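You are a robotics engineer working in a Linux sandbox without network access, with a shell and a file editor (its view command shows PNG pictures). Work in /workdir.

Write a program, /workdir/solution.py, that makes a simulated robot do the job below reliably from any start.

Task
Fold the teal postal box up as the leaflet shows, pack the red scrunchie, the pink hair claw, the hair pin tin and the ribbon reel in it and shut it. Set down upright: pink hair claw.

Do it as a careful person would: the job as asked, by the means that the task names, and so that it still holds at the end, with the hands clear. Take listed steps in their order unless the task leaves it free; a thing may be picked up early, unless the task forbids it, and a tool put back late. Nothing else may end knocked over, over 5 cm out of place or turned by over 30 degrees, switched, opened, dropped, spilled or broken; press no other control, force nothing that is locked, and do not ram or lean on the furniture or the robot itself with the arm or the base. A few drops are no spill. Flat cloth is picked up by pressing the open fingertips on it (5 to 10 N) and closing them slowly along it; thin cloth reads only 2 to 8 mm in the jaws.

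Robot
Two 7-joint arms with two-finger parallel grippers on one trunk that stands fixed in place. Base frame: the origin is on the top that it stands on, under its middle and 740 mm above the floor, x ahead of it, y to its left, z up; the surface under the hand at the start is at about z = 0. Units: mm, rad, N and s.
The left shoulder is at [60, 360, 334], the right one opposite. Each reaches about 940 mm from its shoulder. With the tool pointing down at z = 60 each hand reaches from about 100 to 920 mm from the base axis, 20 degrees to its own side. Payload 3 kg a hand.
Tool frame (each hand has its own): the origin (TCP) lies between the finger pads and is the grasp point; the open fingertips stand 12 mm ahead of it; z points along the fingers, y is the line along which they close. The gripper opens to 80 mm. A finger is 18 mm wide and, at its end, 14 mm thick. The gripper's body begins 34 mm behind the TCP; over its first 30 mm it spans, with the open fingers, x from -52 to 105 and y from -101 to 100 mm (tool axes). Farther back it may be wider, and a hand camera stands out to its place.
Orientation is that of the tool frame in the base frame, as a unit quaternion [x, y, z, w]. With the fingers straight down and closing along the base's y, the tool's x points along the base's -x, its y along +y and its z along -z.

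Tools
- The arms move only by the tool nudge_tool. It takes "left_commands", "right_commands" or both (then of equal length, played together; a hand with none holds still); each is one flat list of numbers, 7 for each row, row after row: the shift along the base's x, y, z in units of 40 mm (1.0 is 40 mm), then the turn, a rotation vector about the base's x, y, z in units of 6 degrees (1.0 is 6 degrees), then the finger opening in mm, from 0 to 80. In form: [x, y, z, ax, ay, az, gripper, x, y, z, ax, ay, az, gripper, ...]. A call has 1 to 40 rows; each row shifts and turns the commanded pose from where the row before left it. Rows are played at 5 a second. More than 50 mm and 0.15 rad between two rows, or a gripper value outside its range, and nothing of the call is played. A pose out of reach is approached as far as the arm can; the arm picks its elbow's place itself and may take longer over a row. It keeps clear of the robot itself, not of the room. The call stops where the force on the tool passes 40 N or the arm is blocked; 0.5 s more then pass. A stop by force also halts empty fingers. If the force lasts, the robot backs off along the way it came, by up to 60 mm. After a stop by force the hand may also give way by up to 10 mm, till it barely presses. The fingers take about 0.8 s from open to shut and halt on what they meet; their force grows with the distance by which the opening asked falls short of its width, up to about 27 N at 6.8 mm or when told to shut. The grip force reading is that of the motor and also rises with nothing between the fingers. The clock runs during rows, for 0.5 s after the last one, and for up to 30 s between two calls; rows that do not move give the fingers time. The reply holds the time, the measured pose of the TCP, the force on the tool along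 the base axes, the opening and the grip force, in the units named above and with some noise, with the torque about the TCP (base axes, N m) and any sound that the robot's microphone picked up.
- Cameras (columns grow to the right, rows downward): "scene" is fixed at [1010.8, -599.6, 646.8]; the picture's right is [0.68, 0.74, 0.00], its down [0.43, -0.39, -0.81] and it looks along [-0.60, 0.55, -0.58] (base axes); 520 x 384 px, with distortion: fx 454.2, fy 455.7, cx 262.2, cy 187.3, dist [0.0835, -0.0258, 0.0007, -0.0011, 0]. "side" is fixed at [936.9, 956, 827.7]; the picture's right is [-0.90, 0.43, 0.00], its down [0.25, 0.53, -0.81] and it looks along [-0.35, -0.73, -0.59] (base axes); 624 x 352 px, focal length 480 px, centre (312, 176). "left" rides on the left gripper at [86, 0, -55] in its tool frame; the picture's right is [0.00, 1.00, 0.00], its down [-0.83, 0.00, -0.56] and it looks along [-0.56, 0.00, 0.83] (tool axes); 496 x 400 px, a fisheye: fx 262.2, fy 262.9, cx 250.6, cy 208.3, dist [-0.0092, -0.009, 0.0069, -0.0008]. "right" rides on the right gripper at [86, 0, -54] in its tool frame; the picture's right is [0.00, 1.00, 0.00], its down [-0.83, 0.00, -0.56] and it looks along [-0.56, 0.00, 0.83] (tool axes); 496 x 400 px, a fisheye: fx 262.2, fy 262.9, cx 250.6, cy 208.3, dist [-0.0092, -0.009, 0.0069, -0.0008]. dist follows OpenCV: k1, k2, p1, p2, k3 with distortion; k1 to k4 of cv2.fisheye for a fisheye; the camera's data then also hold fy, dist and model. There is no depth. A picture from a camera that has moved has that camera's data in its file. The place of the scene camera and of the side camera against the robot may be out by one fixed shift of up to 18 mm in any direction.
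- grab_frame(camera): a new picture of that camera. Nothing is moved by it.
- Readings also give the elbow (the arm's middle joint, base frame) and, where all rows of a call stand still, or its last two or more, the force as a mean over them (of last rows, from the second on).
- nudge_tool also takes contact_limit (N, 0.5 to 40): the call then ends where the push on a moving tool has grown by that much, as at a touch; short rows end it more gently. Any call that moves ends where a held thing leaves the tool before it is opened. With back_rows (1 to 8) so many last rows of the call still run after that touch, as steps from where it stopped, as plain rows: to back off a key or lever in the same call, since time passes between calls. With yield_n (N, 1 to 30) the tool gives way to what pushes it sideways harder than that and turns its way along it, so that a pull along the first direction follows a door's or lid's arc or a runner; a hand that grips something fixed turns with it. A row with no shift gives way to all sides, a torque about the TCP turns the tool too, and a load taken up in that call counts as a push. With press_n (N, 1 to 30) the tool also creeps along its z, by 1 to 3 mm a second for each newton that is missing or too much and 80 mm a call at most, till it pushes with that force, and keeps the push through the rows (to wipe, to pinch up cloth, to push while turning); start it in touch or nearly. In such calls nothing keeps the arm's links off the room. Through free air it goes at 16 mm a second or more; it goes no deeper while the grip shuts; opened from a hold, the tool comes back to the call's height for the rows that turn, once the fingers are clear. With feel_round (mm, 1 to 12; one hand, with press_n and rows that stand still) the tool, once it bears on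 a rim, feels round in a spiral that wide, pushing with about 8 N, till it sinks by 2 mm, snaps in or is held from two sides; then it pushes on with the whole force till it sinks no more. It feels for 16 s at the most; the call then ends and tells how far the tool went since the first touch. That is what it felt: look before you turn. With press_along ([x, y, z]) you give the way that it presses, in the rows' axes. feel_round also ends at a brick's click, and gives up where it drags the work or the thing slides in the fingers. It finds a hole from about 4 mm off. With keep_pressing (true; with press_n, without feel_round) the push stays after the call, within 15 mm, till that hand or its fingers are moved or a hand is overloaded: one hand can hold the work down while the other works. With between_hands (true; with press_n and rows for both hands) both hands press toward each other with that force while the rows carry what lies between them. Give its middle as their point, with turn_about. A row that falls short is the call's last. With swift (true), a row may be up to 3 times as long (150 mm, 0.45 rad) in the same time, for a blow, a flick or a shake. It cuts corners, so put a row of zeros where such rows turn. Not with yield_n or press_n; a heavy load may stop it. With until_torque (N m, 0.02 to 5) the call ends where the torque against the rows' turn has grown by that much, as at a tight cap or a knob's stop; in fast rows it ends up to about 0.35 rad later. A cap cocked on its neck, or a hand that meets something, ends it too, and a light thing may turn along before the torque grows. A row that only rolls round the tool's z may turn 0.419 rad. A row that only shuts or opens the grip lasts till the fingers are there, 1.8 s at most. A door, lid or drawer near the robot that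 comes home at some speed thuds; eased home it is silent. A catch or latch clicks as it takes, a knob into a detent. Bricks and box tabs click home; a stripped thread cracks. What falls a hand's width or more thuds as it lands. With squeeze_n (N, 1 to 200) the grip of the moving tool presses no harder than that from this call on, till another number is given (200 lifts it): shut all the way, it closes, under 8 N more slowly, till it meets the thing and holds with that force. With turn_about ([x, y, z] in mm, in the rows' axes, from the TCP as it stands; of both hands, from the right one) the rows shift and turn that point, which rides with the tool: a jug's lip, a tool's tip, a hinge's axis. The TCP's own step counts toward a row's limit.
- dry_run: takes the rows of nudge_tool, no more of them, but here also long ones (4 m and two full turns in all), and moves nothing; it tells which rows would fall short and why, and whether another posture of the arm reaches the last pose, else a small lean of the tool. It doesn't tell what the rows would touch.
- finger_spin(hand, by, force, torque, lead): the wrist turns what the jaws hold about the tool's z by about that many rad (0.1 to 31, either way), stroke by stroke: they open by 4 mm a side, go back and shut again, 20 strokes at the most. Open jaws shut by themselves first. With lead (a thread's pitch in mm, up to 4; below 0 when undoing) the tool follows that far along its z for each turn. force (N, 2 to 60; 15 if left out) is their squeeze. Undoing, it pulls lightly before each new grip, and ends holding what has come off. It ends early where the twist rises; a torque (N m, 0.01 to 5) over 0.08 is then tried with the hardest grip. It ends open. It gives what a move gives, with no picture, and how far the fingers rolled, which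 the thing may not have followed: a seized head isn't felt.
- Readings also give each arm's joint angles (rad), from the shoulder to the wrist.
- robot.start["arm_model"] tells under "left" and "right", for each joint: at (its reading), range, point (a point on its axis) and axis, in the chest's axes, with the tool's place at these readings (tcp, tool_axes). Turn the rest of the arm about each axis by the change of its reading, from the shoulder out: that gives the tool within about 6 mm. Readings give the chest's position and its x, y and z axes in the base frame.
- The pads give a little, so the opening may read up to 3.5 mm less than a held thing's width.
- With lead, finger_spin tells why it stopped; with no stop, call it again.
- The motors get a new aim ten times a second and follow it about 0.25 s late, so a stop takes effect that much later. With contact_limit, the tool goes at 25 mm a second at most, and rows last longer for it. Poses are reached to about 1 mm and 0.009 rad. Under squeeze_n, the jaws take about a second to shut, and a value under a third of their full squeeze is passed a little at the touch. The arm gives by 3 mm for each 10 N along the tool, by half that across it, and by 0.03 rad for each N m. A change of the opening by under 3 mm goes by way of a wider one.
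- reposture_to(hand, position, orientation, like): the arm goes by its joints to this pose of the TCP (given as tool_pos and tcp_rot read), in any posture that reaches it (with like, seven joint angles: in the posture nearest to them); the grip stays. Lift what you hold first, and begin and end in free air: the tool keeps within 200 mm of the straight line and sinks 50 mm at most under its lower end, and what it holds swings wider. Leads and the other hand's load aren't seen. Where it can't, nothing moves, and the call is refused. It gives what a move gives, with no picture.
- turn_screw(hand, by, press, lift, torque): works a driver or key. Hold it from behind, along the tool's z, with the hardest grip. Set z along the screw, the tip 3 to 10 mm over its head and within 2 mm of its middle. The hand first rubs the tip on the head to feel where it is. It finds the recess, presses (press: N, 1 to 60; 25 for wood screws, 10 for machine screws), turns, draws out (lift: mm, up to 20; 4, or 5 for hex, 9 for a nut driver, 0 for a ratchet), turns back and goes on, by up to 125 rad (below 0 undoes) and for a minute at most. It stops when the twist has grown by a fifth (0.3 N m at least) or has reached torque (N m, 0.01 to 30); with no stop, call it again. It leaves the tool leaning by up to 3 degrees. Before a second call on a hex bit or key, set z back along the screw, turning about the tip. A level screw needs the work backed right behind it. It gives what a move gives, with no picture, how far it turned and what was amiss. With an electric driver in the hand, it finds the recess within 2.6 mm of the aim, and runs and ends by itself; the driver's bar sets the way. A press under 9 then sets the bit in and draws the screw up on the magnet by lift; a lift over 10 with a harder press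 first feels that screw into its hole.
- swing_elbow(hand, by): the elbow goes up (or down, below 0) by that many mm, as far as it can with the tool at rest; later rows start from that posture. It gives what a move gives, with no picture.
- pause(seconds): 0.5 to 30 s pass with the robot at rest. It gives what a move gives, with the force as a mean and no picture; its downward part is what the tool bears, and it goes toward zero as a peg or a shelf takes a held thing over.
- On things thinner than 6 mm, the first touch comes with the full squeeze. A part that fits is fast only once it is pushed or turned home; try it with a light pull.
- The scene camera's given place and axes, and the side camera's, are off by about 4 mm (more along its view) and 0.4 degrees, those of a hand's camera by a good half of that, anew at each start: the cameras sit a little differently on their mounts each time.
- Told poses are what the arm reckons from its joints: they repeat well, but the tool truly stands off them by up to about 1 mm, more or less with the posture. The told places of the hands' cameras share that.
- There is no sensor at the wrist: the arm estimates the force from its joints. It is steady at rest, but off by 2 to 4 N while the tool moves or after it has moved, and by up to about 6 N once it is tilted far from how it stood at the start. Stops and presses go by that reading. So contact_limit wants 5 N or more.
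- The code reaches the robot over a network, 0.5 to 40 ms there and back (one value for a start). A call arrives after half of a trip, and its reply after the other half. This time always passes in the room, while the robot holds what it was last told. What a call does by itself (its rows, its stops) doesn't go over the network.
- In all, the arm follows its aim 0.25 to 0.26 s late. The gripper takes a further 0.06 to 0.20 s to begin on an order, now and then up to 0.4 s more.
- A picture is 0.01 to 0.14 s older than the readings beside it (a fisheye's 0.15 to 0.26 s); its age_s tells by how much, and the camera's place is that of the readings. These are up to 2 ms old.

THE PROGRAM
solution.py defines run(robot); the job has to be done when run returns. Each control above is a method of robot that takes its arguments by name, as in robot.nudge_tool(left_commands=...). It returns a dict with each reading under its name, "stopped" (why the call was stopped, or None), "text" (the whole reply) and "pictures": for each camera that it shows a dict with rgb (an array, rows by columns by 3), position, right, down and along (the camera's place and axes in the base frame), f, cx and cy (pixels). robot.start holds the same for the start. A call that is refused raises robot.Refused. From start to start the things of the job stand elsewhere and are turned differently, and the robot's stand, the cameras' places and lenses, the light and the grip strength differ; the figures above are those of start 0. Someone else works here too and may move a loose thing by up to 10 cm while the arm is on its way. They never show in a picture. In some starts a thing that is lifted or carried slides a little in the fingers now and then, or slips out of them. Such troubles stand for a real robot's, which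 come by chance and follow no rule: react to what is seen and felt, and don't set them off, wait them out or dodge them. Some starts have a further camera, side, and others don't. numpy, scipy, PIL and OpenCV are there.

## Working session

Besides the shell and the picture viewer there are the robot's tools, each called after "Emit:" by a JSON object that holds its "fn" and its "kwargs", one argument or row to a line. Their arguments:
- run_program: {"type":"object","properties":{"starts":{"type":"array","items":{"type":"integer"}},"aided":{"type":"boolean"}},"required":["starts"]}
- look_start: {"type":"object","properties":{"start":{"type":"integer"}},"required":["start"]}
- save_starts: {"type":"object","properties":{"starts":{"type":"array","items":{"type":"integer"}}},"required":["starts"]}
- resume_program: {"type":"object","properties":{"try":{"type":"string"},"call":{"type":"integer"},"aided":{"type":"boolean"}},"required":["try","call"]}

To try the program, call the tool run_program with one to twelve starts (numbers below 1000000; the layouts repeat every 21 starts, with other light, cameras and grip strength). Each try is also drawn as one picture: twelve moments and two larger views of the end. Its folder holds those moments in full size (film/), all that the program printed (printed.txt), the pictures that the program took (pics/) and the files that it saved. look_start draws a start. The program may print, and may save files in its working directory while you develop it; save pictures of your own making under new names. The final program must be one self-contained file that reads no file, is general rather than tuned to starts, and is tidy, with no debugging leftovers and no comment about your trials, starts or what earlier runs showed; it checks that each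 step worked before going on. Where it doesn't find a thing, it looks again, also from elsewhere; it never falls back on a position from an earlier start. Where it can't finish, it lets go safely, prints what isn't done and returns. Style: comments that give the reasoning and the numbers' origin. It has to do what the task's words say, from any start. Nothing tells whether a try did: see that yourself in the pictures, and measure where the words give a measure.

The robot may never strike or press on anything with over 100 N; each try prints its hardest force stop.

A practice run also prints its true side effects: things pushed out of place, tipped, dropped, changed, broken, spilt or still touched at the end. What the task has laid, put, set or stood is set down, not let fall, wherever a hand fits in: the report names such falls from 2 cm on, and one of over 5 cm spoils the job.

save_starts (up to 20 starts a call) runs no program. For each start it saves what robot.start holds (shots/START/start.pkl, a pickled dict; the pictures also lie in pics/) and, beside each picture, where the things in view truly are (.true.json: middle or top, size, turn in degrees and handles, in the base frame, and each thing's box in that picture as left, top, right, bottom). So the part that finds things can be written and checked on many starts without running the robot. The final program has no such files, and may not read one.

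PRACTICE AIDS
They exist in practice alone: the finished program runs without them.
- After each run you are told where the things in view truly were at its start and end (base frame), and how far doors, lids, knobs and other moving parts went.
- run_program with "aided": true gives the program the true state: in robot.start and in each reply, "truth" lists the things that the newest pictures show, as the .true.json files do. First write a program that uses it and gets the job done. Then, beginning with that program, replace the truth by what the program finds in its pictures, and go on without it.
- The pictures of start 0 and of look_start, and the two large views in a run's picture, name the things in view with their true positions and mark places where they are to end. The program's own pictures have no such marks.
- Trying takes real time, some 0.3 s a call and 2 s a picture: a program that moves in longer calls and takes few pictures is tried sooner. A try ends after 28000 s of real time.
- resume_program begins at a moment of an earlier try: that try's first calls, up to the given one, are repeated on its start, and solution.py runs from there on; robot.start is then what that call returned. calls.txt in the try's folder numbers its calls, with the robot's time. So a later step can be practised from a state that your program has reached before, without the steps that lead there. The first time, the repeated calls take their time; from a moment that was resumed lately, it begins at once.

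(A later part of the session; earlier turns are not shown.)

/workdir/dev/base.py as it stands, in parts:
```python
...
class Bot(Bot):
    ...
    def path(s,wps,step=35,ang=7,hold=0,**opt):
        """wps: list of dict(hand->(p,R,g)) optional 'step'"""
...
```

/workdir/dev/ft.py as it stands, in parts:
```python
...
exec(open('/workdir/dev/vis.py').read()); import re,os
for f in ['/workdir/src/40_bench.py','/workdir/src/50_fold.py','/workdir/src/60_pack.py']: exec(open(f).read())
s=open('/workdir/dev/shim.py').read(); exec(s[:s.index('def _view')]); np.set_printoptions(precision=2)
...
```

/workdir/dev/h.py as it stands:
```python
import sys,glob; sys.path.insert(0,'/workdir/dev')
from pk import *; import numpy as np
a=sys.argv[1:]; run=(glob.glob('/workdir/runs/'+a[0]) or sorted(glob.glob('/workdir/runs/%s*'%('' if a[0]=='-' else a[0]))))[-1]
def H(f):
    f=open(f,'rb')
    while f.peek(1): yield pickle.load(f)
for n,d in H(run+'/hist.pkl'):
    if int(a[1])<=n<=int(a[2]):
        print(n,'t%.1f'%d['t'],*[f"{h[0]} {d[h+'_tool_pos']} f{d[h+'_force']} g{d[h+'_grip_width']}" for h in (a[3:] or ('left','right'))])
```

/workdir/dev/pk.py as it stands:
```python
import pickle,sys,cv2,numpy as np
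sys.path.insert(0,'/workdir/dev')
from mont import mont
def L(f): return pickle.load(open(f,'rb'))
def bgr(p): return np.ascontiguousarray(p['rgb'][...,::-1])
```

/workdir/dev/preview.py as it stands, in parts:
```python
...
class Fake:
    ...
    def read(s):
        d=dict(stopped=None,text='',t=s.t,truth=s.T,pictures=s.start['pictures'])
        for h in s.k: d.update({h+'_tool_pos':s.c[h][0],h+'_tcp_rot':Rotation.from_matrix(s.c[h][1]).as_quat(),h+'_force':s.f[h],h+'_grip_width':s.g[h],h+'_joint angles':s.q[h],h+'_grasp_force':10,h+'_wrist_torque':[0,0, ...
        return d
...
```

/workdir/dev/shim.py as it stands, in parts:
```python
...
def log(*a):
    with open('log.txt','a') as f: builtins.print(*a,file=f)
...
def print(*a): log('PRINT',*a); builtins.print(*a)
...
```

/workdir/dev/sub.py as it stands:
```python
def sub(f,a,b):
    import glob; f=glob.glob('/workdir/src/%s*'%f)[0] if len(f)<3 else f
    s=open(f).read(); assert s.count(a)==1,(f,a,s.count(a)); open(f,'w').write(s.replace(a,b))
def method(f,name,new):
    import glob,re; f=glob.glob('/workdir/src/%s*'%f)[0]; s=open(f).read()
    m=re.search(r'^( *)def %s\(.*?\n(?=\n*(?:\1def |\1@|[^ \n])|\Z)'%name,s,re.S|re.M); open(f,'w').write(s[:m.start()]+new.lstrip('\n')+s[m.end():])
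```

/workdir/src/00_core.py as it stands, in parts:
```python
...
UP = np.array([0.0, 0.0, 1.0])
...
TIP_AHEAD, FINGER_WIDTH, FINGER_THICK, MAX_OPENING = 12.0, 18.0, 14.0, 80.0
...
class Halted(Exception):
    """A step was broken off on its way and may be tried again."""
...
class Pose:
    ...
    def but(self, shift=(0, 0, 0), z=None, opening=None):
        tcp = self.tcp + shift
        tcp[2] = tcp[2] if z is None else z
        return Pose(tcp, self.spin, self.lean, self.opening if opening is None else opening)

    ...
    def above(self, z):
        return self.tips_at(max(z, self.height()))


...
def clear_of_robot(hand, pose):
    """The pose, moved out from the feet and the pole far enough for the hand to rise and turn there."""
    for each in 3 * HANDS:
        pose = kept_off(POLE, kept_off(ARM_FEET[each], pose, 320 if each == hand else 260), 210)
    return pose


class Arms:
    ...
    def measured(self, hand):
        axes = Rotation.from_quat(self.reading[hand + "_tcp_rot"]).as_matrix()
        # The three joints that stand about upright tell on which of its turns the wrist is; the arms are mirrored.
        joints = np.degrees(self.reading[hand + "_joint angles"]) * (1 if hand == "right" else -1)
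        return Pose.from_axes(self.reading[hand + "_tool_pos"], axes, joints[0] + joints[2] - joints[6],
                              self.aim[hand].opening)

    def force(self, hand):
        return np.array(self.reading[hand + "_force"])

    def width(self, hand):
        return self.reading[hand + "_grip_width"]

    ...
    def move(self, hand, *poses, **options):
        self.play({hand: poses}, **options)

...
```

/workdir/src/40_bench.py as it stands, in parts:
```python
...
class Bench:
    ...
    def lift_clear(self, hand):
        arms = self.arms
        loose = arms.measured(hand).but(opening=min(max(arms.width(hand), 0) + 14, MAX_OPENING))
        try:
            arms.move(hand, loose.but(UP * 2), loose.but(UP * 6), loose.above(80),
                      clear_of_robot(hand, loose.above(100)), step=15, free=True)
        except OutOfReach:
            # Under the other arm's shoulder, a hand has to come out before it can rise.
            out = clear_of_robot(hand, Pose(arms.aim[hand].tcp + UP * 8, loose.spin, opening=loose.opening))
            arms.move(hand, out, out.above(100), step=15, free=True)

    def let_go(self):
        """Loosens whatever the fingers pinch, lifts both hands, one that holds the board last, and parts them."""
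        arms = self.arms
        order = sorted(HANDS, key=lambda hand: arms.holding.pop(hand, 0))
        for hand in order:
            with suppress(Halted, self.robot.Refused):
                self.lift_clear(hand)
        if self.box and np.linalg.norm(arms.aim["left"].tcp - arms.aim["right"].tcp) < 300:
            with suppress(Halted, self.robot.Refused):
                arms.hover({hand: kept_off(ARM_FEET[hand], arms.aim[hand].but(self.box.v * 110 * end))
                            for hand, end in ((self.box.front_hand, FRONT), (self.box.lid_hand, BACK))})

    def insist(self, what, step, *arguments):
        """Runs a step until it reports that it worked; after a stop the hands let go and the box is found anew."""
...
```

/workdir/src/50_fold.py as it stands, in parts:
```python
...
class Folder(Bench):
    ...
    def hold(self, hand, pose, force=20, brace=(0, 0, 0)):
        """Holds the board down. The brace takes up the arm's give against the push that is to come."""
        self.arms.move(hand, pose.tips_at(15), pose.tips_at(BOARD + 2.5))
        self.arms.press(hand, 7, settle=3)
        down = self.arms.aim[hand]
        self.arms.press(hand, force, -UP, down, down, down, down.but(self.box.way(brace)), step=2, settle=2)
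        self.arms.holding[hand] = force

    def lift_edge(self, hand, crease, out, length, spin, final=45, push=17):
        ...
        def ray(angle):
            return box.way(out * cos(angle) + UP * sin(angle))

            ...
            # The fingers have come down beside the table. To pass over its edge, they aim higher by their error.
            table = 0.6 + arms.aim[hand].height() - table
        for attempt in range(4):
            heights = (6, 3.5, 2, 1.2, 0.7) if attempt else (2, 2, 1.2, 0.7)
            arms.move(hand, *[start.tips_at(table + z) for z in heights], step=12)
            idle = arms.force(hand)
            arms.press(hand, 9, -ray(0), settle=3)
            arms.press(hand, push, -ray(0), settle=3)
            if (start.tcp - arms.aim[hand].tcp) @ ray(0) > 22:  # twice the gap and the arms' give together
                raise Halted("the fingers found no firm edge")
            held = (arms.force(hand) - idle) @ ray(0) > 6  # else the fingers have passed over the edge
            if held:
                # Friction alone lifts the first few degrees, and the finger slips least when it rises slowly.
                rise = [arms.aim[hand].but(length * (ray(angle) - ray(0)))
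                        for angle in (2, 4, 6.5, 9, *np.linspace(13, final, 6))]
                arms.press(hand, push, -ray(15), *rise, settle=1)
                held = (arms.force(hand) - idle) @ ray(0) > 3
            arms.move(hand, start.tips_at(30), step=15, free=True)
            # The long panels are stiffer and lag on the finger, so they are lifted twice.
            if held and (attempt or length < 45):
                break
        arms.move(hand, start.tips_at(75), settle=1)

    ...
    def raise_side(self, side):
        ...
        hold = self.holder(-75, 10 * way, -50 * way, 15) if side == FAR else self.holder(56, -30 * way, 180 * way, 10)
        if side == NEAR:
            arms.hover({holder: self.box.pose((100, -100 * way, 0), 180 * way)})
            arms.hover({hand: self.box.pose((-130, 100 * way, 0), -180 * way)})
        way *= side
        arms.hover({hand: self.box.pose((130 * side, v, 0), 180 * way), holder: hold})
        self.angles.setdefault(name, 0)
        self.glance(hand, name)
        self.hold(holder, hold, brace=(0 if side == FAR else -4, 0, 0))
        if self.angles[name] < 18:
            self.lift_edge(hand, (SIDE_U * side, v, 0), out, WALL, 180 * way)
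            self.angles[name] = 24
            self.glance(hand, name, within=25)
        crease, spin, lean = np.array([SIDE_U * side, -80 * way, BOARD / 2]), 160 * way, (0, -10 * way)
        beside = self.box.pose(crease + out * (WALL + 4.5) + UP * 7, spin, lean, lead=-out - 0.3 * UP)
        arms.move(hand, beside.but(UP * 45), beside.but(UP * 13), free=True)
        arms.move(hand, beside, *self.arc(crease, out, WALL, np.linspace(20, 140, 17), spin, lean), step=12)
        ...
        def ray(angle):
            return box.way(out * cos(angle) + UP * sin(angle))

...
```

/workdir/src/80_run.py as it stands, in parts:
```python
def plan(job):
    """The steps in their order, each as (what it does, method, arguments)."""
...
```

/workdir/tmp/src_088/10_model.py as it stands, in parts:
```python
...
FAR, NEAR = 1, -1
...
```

```bash
cd /workdir && python3 - <<'E'
import sys,re; sys.path.insert(0,'dev')
from sub import *
s=open('src/40_bench.py').read()
s=re.sub(r'    def lift_clear\(self, hand\):.*?(?=    def let_go)','',s,flags=re.S)
open('src/40_bench.py','w').write(s)
sub('40','''            with suppress(Halted, self.robot.Refused):
                self.lift_clear(hand)
''','''            loose = arms.measured(hand).but(opening=min(max(arms.width(hand), 0) + 14, MAX_OPENING))
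            with suppress(Halted, self.robot.Refused):
                arms.move(hand, loose.but(UP * 2), loose.but(UP * 6), loose.above(80),
                          clear_of_robot(hand, loose.above(100)), step=15, free=True)
''')
E
head -22 runs/103_start109/log.txt | cut -c1-150; python3 dev/h.py 103_start109 28 100 | cut -c1-130 | head -64
```

```text
  cal [526.4  61.7   0. ] 4.6 0.99 0.98 1.00 0.99 [ 3.   0.9 -7.9 -0.   0.3 -0.1] [ 1.9  1.8 -0.2 -0.3 -0.1 -0.2]
#13 t22 look:bring_blank 1.00 box 517 65 0.3 err -1.6 -1.4 -0.6  
  elbow 25 right [0.1 0.4 0.8] [ 0.6  0.3  0.2 -0.3] 1.7s
  cal [517.8  66.8   0. ] 0.2 1.00 1.00 1.00 0.98 1.00 1.00 [ 2.4  1.7 -6.1 -0.   0.2  0.1] [-2.   2.7 -0.3 -0.4  0.1 -0. ]
#28 t54 glance:raise_side 0.93 box 517 65 0.3 err -1.4 -1.5 -0.4 side 0/0 
PRINT raising the far side: the fingers found no firm edge
#41 t75 look:insist 1.00 box 518 68 0.3 err -0.9 1.3 -0.0  
#44 t82 glance:raise_side 0.98 box 517 66 0.3 err -1.0 -0.3 -0.1 side 0/-0 
PRINT raising the far side: the fingers found no firm edge
#61 t109 look:insist 1.00 box 518 68 0.3 err -1.2 1.2 -0.1  
#64 t116 glance:raise_side 0.97 box 517 66 0.2 err -1.5 -0.0 -0.2 side 0/0 
#81 t141 glance:raise_side 0.91 box 512 63 -0.6 err -5.5 -1.5 -0.3 side 26/29 
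#88 t165 look:raise_side 0.94 box 517 65 -0.6 err -0.8 0.9 -0.3 side 85/86 
#92 t175 glance:raise_side 0.91 box 519 65 -0.8 err 1.2 0.7 -0.5 side 0/-0 
#109 t200 glance:raise_side 1.00 box 522 66 -1.7 err 1.2 -0.3 -0.5 side 30/28 
#116 t223 look:raise_side 0.95 box 520 67 -2.0 err -0.4 0.6 -0.1 side 84/83 
#119 t229 glance:fold_ears 0.84 box 519 68 -1.3 err -0.7 1.1 0.3  
  STOP 128 stopped in row 6 (left hand): the force on the tool passed its limit at 40 N 
#134 t271 look:fold_ears 0.96 box 520 67 -2.1 err 0.3 0.0 -0.3 ear 80/79 ear 84/79 
#137 t277 glance:fold_ears 0.87 box 519 67 -2.3 err -1.0 -0.6 -0.4  
#152 t338 look:fold_ears 0.97 box 519 68 -1.7 err -0.3 0.1 -0.3 ear 91/85 ear 88/86 
#155 t344 glance:roll_front 0.95 box 520 70 -1.8 err 1.3 2.7 -0.5  
29 t55.6 l [439.8, 78.5, 19.9] f[0.2, 0.2, 0.3] g79.8 r [648.3, 51.5, 97.0] f[-0.2, -0.3, -1.0] g0.0
30 t56.9 l [440.0, 78.7, 17.1] f[-1.8, 1.5, 6.0] g79.8 r [648.2, 51.5, 97.0] f[0.4, -0.6, -0.5] g0.0
31 t58.7 l [440.0, 78.7, 16.9] f[-5.2, 3.1, 19.4] g79.8 r [648.3, 51.3, 96.9] f[0.5, -0.3, -0.3] g0.0
32 t59.8 l [440.0, 78.7, 16.9] f[-4.8, 3.1, 19.1] g79.8 r [671.5, 51.7, 16.1] f[-0.2, 0.4, -0.6] g0.0
33 t62.3 l [440.1, 78.6, 16.9] f[-4.7, 3.4, 19.0] g79.8 r [671.2, 50.4, 10.1] f[0.2, -1.0, -0.4] g0.0
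34 t63.6 l [440.1, 78.6, 16.9] f[-4.8, 3.4, 19.1] g79.8 r [671.1, 50.6, 13.2] f[0.3, 0.3, 0.2] g0.0
35 t65.0 l [440.1, 78.6, 16.9] f[-4.9, 3.7, 19.0] g79.8 r [662.0, 50.4, 14.4] f[1.6, -0.5, 1.5] g0.0
36 t66.3 l [440.1, 78.6, 16.9] f[-4.8, 4.0, 19.3] g79.8 r [647.5, 50.3, 14.3] f[1.4, -0.6, 1.8] g0.0
37 t68.6 l [440.2, 78.6, 16.9] f[-4.1, 3.5, 19.4] g79.8 r [646.9, 49.8, 110.3] f[-0.1, -0.8, -1.4] g14.1
38 t71.0 l [440.0, 79.3, 105.5] f[0.4, 0.1, 0.6] g79.8 r [647.1, 49.9, 110.1] f[-1.0, 0.2, -1.4] g14.1
39 t72.7 l [440.0, 188.5, 105.3] f[-0.3, -0.3, -1.1] g79.8 r [647.4, -60.3, 110.4] f[-0.6, 1.2, -0.7] g14.1
40 t75.4 l [535.3, 435.6, 142.3] f[-1.0, -0.3, -1.9] g79.8 r [514.4, 106.2, 263.9] f[0.5, 0.0, -0.7] g80.0
42 t79.0 l [535.9, 436.9, 142.1] f[-1.2, -0.4, -0.5] g79.8 r [539.7, -203.2, 141.0] f[-0.2, 0.2, -0.4] g80.0
43 t82.3 l [439.3, 79.7, 99.4] f[-0.5, 0.8, -0.4] g79.8 r [647.5, 53.6, 96.5] f[-1.2, 0.6, -0.6] g0.0
45 t83.8 l [440.5, 80.2, 19.4] f[-1.0, 0.8, -1.3] g79.8 r [647.5, 53.8, 96.6] f[-0.7, -0.1, -1.5] g0.0
46 t85.2 l [440.9, 79.9, 17.1] f[-4.7, 2.0, 6.3] g79.8 r [647.4, 53.8, 96.6] f[-1.2, 0.2, -1.1] g0.0
47 t86.9 l [440.9, 79.9, 16.9] f[-7.5, 3.4, 18.8] g79.8 r [647.4, 53.8, 96.7] f[-0.8, 0.7, -0.4] g0.0
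48 t88.0 l [440.9, 79.8, 16.9] f[-8.2, 3.5, 19.4] g79.8 r [672.1, 52.3, 15.4] f[0.0, 0.6, -1.4] g0.0
49 t90.3 l [441.0, 79.8, 16.9] f[-7.6, 3.3, 18.9] g79.8 r [672.1, 52.6, 10.9] f[-0.7, -0.4, -0.6] g0.0
50 t91.7 l [441.0, 79.8, 16.9] f[-7.5, 3.3, 18.9] g79.8 r [672.2, 52.6, 13.1] f[-0.9, 0.2, -1.0] g0.0
51 t93.0 l [441.0, 79.8, 16.9] f[-7.4, 3.1, 18.5] g79.8 r [663.1, 52.5, 14.5] f[1.3, -0.7, 2.3] g0.0
52 t94.3 l [441.0, 79.8, 16.9] f[-7.2, 3.0, 18.6] g79.8 r [650.9, 52.4, 14.2] f[1.7, -0.3, 2.3] g0.0
53 t95.5 l [441.0, 79.8, 16.9] f[-7.6, 2.8, 18.6] g79.8 r [670.1, 51.8, 40.6] f[-0.5, 0.3, -1.6] g0.0
54 t97.2 l [441.0, 79.8, 16.9] f[-7.6, 2.6, 18.6] g79.8 r [671.9, 52.5, 13.5] f[0.6, 0.0, -1.4] g0.0
55 t98.5 l [441.0, 79.8, 16.9] f[-7.4, 2.6, 18.3] g79.8 r [663.4, 52.4, 14.2] f[0.6, -0.5, -0.1] g0.0
56 t99.8 l [441.1, 79.8, 16.9] f[-7.7, 2.9, 18.4] g79.8 r [648.2, 51.9, 14.3] f[1.5, 0.1, 2.0] g0.0
57 t102.2 l [441.1, 79.7, 16.9] f[-7.1, 1.9, 18.3] g79.8 r [647.3, 51.6, 111.1] f[-1.0, -0.6, 0.2] g14.1
58 t104.5 l [440.7, 79.9, 105.8] f[0.0, 0.5, -1.0] g79.8 r [647.3, 51.9, 111.3] f[0.0, 0.7, -0.8] g14.1
59 t106.2 l [440.8, 189.6, 106.1] f[-1.3, -0.2, -2.3] g79.8 r [647.8, -58.2, 111.1] f[1.1, 0.5, 0.0] g14.1
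60 t109.0 l [534.4, 436.9, 141.9] f[-0.7, 0.5, -1.1] g79.8 r [514.4, 106.9, 262.8] f[0.0, 0.1, -1.3] g80.0
62 t112.6 l [536.2, 437.4, 141.9] f[-0.5, 0.5, -1.2] g79.8 r [540.0, -203.4, 141.3] f[-0.2, 1.0, -1.2] g80.0
63 t115.9 l [440.4, 79.9, 98.4] f[-0.9, 1.1, -0.6] g79.8 r [647.6, 54.5, 97.4] f[-1.0, -0.8, -0.7] g0.0
65 t117.2 l [440.6, 79.6, 19.4] f[-1.0, 0.0, -0.7] g79.8 r [648.0, 53.8, 97.4] f[-0.2, 0.2, -1.7] g0.0
66 t118.5 l [440.6, 79.7, 16.9] f[-3.1, 2.5, 6.0] g79.8 r [647.9, 53.9, 97.4] f[0.7, 0.6, -1.8] g0.0
67 t120.2 l [440.6, 79.6, 16.7] f[-6.3, 3.9, 19.3] g79.8 r [647.9, 54.0, 97.5] f[0.5, 0.4, -0.7] g0.0
68 t121.4 l [440.6, 79.6, 16.7] f[-6.3, 3.6, 20.3] g79.8 r [672.0, 51.9, 15.9] f[-0.4, -0.4, -0.5] g0.0
69 t123.9 l [440.7, 79.6, 16.7] f[-5.7, 3.1, 20.2] g79.8 r [672.0, 51.9, 9.9] f[-0.6, -0.6, -0.7] g0.0
70 t125.2 l [440.7, 79.6, 16.7] f[-5.6, 2.8, 19.5] g79.8 r [671.8, 51.5, 13.5] f[-0.9, -0.8, -0.4] g0.0
71 t126.6 l [440.5, 79.4, 16.7] f[-6.5, 2.7, 20.2] g79.8 r [667.6, 50.2, 15.9] f[9.6, 1.0, -1.3] g0.0
72 t127.9 l [439.4, 79.3, 17.0] f[-8.0, 2.6, 20.3] g79.8 r [666.6, 49.1, 15.8] f[16.2, 0.1, -0.2] g0.0
73 t130.6 l [438.9, 79.0, 17.0] f[-9.2, 2.8, 20.3] g79.8 r [632.5, 51.5, 44.8] f[0.1, -0.3, -0.8] g0.0
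74 t131.7 l [439.0, 79.0, 17.0] f[-8.6, 2.3, 19.9] g79.8 r [671.7, 51.7, 42.2] f[-0.5, -0.6, -1.0] g0.0
75 t133.5 l [439.1, 79.0, 17.0] f[-8.6, 2.3, 20.2] g79.8 r [671.9, 52.1, 14.0] f[-0.7, 0.4, -1.7] g0.0
76 t134.8 l [439.1, 79.0, 17.0] f[-8.5, 2.4, 20.0] g79.8 r [665.6, 52.0, 17.0] f[10.4, 2.3, 0.2] g0.0
77 t136.1 l [439.1, 78.7, 16.9] f[-9.0, 2.2, 20.0] g79.8 r [664.5, 51.0, 19.0] f[15.2, 1.7, 1.5] g0.0
78 t138.9 l [438.9, 78.7, 16.9] f[-9.2, 1.9, 20.3] g79.8 r [640.1, 50.8, 50.8] f[7.0, -0.8, 2.8] g0.0
79 t140.0 l [439.3, 78.7, 16.9] f[-8.9, 1.0, 19.8] g79.8 r [667.4, 52.8, 38.7] f[0.1, 0.0, 0.1] g0.0
80 t141.1 l [439.4, 78.7, 16.9] f[-7.9, 1.2, 19.7] g79.8 r [671.6, 52.5, 86.9] f[-0.5, -0.3, -2.1] g0.0
82 t142.8 l [439.5, 78.7, 16.9] f[-8.1, 1.9, 20.2] g79.8 r [670.6, -10.6, 36.6] f[-0.4, 0.0, -0.7] g0.0
83 t147.2 l [439.6, 78.6, 16.9] f[-6.8, 0.2, 19.1] g79.8 r [590.4, -10.1, 42.9] f[8.8, -0.4, 1.2] g0.0
84 t148.7 l [439.5, 78.6, 16.9] f[-6.5, -0.2, 19.0] g79.8 r [587.2, -10.2, 39.6] f[10.2, -0.7, 4.4] g0.0
85 t159.2 l [439.5, 78.6, 16.9] f[-6.7, -0.2, 19.1] g79.8 r [586.2, -10.4, 39.0] f[6.7, -1.0, 3.9] g0.0
86 t161.0 l [439.6, 78.6, 16.9] f[-6.1, 0.3, 18.8] g79.8 r [630.9, -9.7, 79.3] f[0.5, -0.4, -0.8] g0.0
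87 t164.7 l [534.8, 432.6, 133.6] f[-0.6, -0.8, -0.3] g79.8 r [510.2, 104.2, 264.5] f[-1.8, -1.0, -0.1] g80.0
89 t167.9 l [535.0, 432.1, 133.8] f[-1.1, 0.2, 0.5] g79.8 r [614.8, -34.7, 96.7] f[-2.0, -0.5, -1.0] g0.0
90 t173.0 l [387.5, 166.2, 98.0] f[-1.4, 0.6, -1.2] g0.0 r [614.9, -35.0, 96.6] f[-1.1, 0.0, 0.5] g0.0
91 t174.6 l [386.7, 76.3, 97.6] f[-1.8, -0.2, -0.6] g0.0 r [574.1, 34.6, 98.2] f[0.3, 0.1, 0.2] g80.0
93 t175.9 l [386.7, 76.4, 97.6] f[-2.0, 0.1, -0.1] g0.0 r [575.5, 34.6, 18.9] f[-0.3, -0.3, -0.4] g80.0
94 t177.2 l [386.7, 76.3, 97.6] f[-1.9, 0.3, -0.6] g0.0 r [575.9, 35.1, 15.7] f[-0.6, -1.2, 7.1] g80.0
95 t179.1 l [386.7, 76.2, 97.7] f[-1.8, 0.5, -0.4] g0.0 r [576.3, 35.5, 15.4] f[3.6, -2.4, 17.3] g80.0
96 t180.3 l [364.8, 77.4, 14.6] f[-0.3, 1.2, -0.1] g0.0 r [576.3, 35.5, 15.4] f[3.2, -2.3, 17.2] g80.0
97 t182.4 l [365.0, 77.5, 12.4] f[-0.9, 1.1, 1.0] g0.0 r [576.2, 35.5, 15.4] f[3.1, -2.1, 17.7] g80.0
98 t183.7 l [364.7, 77.6, 13.5] f[-1.3, 0.6, -1.8] g0.0 r [576.2, 35.5, 15.4] f[2.7, -1.8, 17.6] g80.0
99 t185.1 l [369.1, 77.7, 13.5] f[-8.1, 0.6, -0.6] g0.0 r [576.2, 35.5, 15.4] f[2.9, -2.2, 17.7] g80.0
```

```bash
cd /workdir && python3 - <<'E'
import sys,re; sys.path.insert(0,'dev')
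from sub import *
sub('50','''            if (start.tcp - arms.aim[hand].tcp) @ ray(0) > 22:  # twice the gap and the arms' give together
                raise Halted("the fingers found no firm edge")
            held = (arms.force(hand) - idle) @ ray(0) > 6  # else the fingers have passed over the edge
            if held:
''','''            held = (arms.force(hand) - idle) @ ray(0) > 6
            if not held:
                table -= 0.6  # the fingers have passed over the edge
            elif (start.tcp - arms.aim[hand].tcp) @ ray(0) > gap + 18:  # the two arms give by 6 mm at most
                raise Halted("the board has slid away")
            else:
''')
E
sed -n 20,66p src/50_fold.py; for r in 103_start108 103_start110; do grep -n "raise_side\|PRINT\|STOP" runs/$r/log.txt | head -12| cut -c1-110; done;  python3 dev/h.py 103_start110 58 73 | cut -c1-130
```

```text
        self.arms.press(hand, force, -UP, down, down, down, down.but(self.box.way(brace)), step=2, settle=2)
        self.arms.holding[hand] = force

    def lift_edge(self, hand, crease, out, length, spin, final=45, push=17):
        """Starts a flat panel up. No finger fits under it, so one pushes on its edge, toward the crease, and rises."""
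        arms, box = self.arms, self.box
        out = np.array(out, float)

        def ray(angle):
            return box.way(out * cos(angle) + UP * sin(angle))

        # The edge is 3 mm high and poses are good to 1 mm, so the table's height is felt first.
        for gap in (4, 9):
            start = box.pose(crease + out * (length + gap), spin, lead=-out)
            arms.move(hand, start.tips_at(25), start.tips_at(3), free=True)
            arms.move(hand, start.tips_at(-1.2), step=0.6, settle=1)
            table = arms.measured(hand).height()
            if table < BOARD / 2:  # else the fingers stand on the board
                break
        if table < -0.4:
            # The fingers have come down beside the table. To pass over its edge, they aim higher by their error.
            table = 0.6 + arms.aim[hand].height() - table
        for attempt in range(4):
            heights = (6, 3.5, 2, 1.2, 0.7) if attempt else (2, 2, 1.2, 0.7)
            arms.move(hand, *[start.tips_at(table + z) for z in heights], step=12)
            idle = arms.force(hand)
            arms.press(hand, 9, -ray(0), settle=3)
            arms.press(hand, push, -ray(0), settle=3)
            held = (arms.force(hand) - idle) @ ray(0) > 6
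            if not held:
                table -= 0.6  # the fingers have passed over the edge
            elif (start.tcp - arms.aim[hand].tcp) @ ray(0) > gap + 18:  # the two arms give by 6 mm at most
                raise Halted("the board has slid away")
            else:
                # Friction alone lifts the first few degrees, and the finger slips least when it rises slowly.
                rise = [arms.aim[hand].but(length * (ray(angle) - ray(0)))
                        for angle in (2, 4, 6.5, 9, *np.linspace(13, final, 6))]
                arms.press(hand, push, -ray(15), *rise, settle=1)
                held = (arms.force(hand) - idle) @ ray(0) > 3
            arms.move(hand, start.tips_at(30), step=15, free=True)
            # The long panels are stiffer and lag on the finger, so they are lifted twice.
            if held and (attempt or length < 45):
                break
        arms.move(hand, start.tips_at(75), settle=1)

    def arc(self, crease, out, length, angles, spin, lean, bite=10):
        """Poses in which the shut fingers bear on a panel's outer face, bite mm from its edge."""
5:#34 t66 glance:raise_side 0.99 box 529 61 0.5 err 1.2 -1.4 0.2 side 0/0 
6:#51 t91 glance:raise_side 0.97 box 524 58 -0.1 err -1.9 -2.2 0.2 side 31/32 
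7:#58 t115 look:raise_side 0.97 box 528 62 -0.3 err 1.2 1.0 -0.1 side 84/83 
8:#62 t125 glance:raise_side 0.92 box 526 60 -0.2 err -0.6 -0.7 0.0 side 0/-0 
9:  STOP 70 stopped in row 4 (right hand): the force on the tool passed its limit at 40 N 
10:  STOP 78 stopped in row 2 (right hand): the force on the tool passed its limit at 40 N 
11:PRINT raising the near side: stopped in row 2 (right hand): the force on the tool passed its limit at 40 N 
13:#88 t168 glance:raise_side 0.93 box 539 62 -1.7 err -0.8 -0.9 0.1 side 17/16 
14:#105 t194 glance:raise_side 0.93 box 542 64 -1.9 err -1.0 0.5 0.2 side 38/36 
15:#112 t217 look:raise_side 0.99 box 541 65 -2.2 err -0.3 1.3 0.1 side 82/82 
19:  STOP 136 stopped in row 6 (right hand): the force on the tool passed its limit at 40 N 
23:  STOP 169 stopped in row 3 (right hand): the force on the tool passed its limit at 40 N 
4:#27 t53 glance:raise_side 1.00 box 527 76 4.9 err -0.8 0.3 0.2 side 0/0 
5:  STOP 37 stopped in row 2 (left hand): the force on the tool passed its limit at 40 N 
6:#46 t80 glance:raise_side 0.97 box 522 74 4.2 err -3.2 0.9 0.2 side 35/36 
7:#53 t104 look:raise_side 0.95 box 525 76 3.7 err -0.0 2.4 0.1 side 85/85 
8:#57 t113 glance:raise_side 0.93 box 526 74 3.7 err 1.6 0.3 0.1 side 0/0 
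9:  STOP 65 stopped in row 2 (right hand): the force on the tool passed its limit at 40 N 
10:  STOP 71 stopped in row 4 (left hand): the force on the tool passed its limit at 40 N 
11:PRINT raising the near side: stopped in row 4 (left hand): the force on the tool passed its limit at 40 N (
13:#81 t154 glance:raise_side 0.99 box 543 78 1.7 err 2.4 1.6 -0.1 side 17/16 
14:  STOP 89 stopped in row 3 (right hand): the force on the tool passed its limit at 40 N 
15:  STOP 91 stopped in row 2 (right hand): the force on the tool passed its limit at 40 N 
17:#101 t181 glance:raise_side 0.99 box 558 82 1.0 err 1.2 3.7 -0.0 side 29/26 
58 t114.5 l [393.7, 77.5, 96.6] f[0.7, 0.0, -0.6] g0.0 r [585.1, 50.0, 18.7] f[0.5, -0.2, -0.6] g80.0
59 t115.8 l [393.7, 77.4, 96.6] f[0.8, 0.2, -0.6] g0.0 r [586.0, 50.3, 17.2] f[-0.7, -0.3, 5.6] g80.0
60 t117.8 l [393.7, 77.4, 96.7] f[0.4, 0.1, -0.6] g0.0 r [586.1, 50.6, 16.9] f[1.9, -2.4, 18.9] g80.0
61 t118.9 l [372.2, 74.6, 15.0] f[1.2, 0.7, 0.0] g0.0 r [586.1, 50.6, 16.9] f[1.9, -2.2, 19.0] g80.0
62 t121.2 l [371.8, 73.8, 12.2] f[1.4, 1.0, 2.0] g0.0 r [586.1, 50.6, 16.9] f[1.9, -2.3, 19.1] g80.0
63 t122.5 l [372.0, 74.0, 13.5] f[1.7, 0.6, -0.2] g0.0 r [586.1, 50.6, 16.9] f[1.9, -2.1, 19.0] g80.0
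64 t123.8 l [376.7, 74.8, 13.3] f[-9.1, 0.4, 2.6] g0.0 r [586.5, 50.7, 16.9] f[2.9, -1.5, 18.4] g80.0
65 t124.7 l [378.0, 75.1, 13.2] f[2.5, 0.5, 0.2] g0.0 r [587.0, 50.6, 17.4] f[-1.2, -0.5, 3.2] g80.0
66 t126.6 l [377.7, 75.1, 13.3] f[2.2, 0.8, 0.2] g0.0 r [587.8, 51.5, 17.2] f[-7.2, -4.7, 21.3] g80.0
67 t127.7 l [386.1, 75.7, 12.9] f[-11.0, 3.1, 2.7] g0.0 r [591.7, 51.2, 17.1] f[4.5, 0.6, 16.3] g80.0
68 t130.4 l [406.2, 77.3, 46.9] f[-11.5, 2.6, 5.4] g0.0 r [593.9, 50.5, 16.9] f[10.0, 1.4, 14.7] g80.0
69 t131.5 l [376.1, 73.7, 42.5] f[1.7, 0.1, -0.3] g0.0 r [592.3, 50.8, 16.9] f[6.7, 0.1, 15.8] g80.0
70 t133.4 l [371.5, 73.7, 12.6] f[2.1, -0.5, -0.1] g0.0 r [592.2, 50.9, 16.9] f[5.9, -0.2, 16.6] g80.0
71 t134.5 l [378.4, 73.9, 12.3] f[1.6, 0.2, -0.2] g0.0 r [591.8, 51.0, 17.2] f[-1.2, 1.1, 1.4] g80.0
72 t136.8 l [378.1, 74.5, 112.0] f[2.6, -0.1, -1.2] g13.9 r [592.0, 50.9, 17.2] f[-1.2, 1.3, 0.1] g80.0
73 t139.1 l [378.2, 74.3, 112.0] f[2.3, 0.0, -0.8] g13.9 r [591.8, 50.5, 112.3] f[0.0, 1.1, -1.4] g80.0
```

```bash
cd /workdir && python3 - <<'E'
import sys,re; sys.path.insert(0,'dev')
from sub import *
sub('50','''self.hold(holder, hold, brace=(0 if side == FAR else -4, 0, 0))''','''self.hold(holder, hold, 27, brace=(0 if side == FAR else -4, 0, 0))''')
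E
cat > tmp/b5 <<'E'
    job.robot.strict=False; t0=time.time()
    try:
        for s in plan(job):
            job.insist(*s)
            if 'near side' in s[0]: break
    except Unfinished as e: print('FAILED',e)
E
sh dev/mk < tmp/b5
cat > dev/slide.py <<'E'
import sys,glob,re,numpy as np
for f in sorted(sum([glob.glob('/workdir/runs/%s*/log.txt'%a) for a in sys.argv[1:]],[])):
    out=[]; first=None; n=p=0
    for l in open(f):
        m=re.match(r'#\d+ t(\d+) (\w+):raise_side \S+ box (\S+) (\S+).* side (\S+)',l)
        n+='limit at' in l and 'STOP' in l; p+='PRINT' in l
        if m:
            x=np.array([float(m[3]),float(m[4])])
            if first is None: first=x; t=int(m[1]); n=p=0; a=[]
            a.append(m[5].split('/')[-1])
            if m[2]=='look': out.append('slid %2.0f stops %d retry %d t%3d %-14s'%(np.linalg.norm(x-first),n,p,int(m[1])-t,','.join(a[1:]))); first=None
    print('%-14s'%f.split('/')[-2],' | '.join(out))
E
python3 dev/slide.py 098 100 103
```

```text
098_start46    slid  1 stops 1 retry 1 t 66 21,81          | slid 24 stops 2 retry 1 t 90 4,29,83       
098_start47    slid  0 stops 0 retry 0 t 48 37,84          | slid  2 stops 0 retry 0 t 47 29,82         
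098_start48    slid  2 stops 0 retry 0 t 47 35,84          | slid  4 stops 0 retry 0 t 49 28,83         
098_start49    slid  1 stops 0 retry 0 t 49 27,84          | slid  5 stops 0 retry 0 t 50 26,82         
098_start51    
098_start54    slid  1 stops 0 retry 0 t 49 37,84          | slid  0 stops 0 retry 0 t 48 28,82         
098_start57    slid  0 stops 1 retry 1 t 66 20,83          | slid  5 stops 0 retry 0 t 48 32,83         
098_start59    slid  3 stops 0 retry 0 t 49 34,84          | slid  4 stops 0 retry 0 t 49 29,83         
098_start60    slid  1 stops 0 retry 0 t 48 34,86          | slid  2 stops 0 retry 0 t 49 30,82         
098_start62    slid  1 stops 0 retry 0 t 49 36,84          | slid 13 stops 1 retry 0 t 52 25,83         
100_start100   slid  4 stops 1 retry 1 t 74 38,83          | slid  6 stops 0 retry 0 t 51 24,83         
100_start101   slid  4 stops 1 retry 0 t 51 30,84          | slid 17 stops 2 retry 0 t 53 14,83         
100_start102   slid  2 stops 0 retry 0 t 48 37,85          | slid  3 stops 0 retry 0 t 48 27,82         
100_start103   slid  1 stops 0 retry 0 t 49 32,82          | slid  2 stops 0 retry 0 t 49 27,82         
100_start104   slid  3 stops 0 retry 1 t 72 37,83          | slid 11 stops 2 retry 1 t 84 0,23,82       
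100_start105   slid  1 stops 0 retry 0 t 49 35,84          | slid  5 stops 0 retry 0 t 50 28,83         
100_start106   slid  2 stops 0 retry 0 t 48 33,85          | slid  1 stops 0 retry 0 t 48 27,83         
100_start107   slid  1 stops 0 retry 0 t 49 38,85          | slid 14 stops 1 retry 0 t 51 25,83         
100_start51    slid  2 stops 0 retry 0 t 48 32,84          | slid  3 stops 0 retry 0 t 47 29,82         
100_start54    slid  2 stops 0 retry 0 t 49 36,84          | slid  3 stops 0 retry 0 t 48 28,82         
100_start6     slid  3 stops 0 retry 0 t 48 34,84          | slid  2 stops 0 retry 0 t 50 27,82         
100_start61    slid  1 stops 0 retry 0 t 48 35,83          | slid  3 stops 0 retry 0 t 50 30,83         
103_start100   slid  3 stops 0 retry 0 t 49 37,83          | slid 11 stops 1 retry 0 t 52 23,83         
103_start108   slid  1 stops 0 retry 0 t 49 32,83          | slid 16 stops 2 retry 1 t 92 16,36,82      
103_start109   slid  0 stops 0 retry 2 t111 -0,0,29,86     | slid  2 stops 0 retry 0 t 48 28,83         
103_start110   slid  2 stops 1 retry 0 t 51 36,85          | slid 31 stops 4 retry 1 t 91 16,26,83      
103_start111   slid  3 stops 0 retry 0 t 48 35,83          | slid  2 stops 0 retry 0 t 52 29,83         
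103_start112   slid  1 stops 0 retry 0 t 49 37,83          | slid 13 stops 2 retry 0 t 61 27,82         
103_start113   slid  3 stops 0 retry 0 t 50 36,84          | slid  6 stops 0 retry 0 t 48 29,83         
103_start115   slid  1 stops 1 retry 1 t 75 0,37,84        | slid  8 stops 1 retry 0 t 53 26,82         
103_start6     slid  2 stops 0 retry 0 t 49 34,84          | slid 20 stops 3 retry 1 t 99 16,32,82      
103_start61    slid  1 stops 0 retry 0 t 49 35,83          | slid  1 stops 0 retry 0 t 50 29,82         
```

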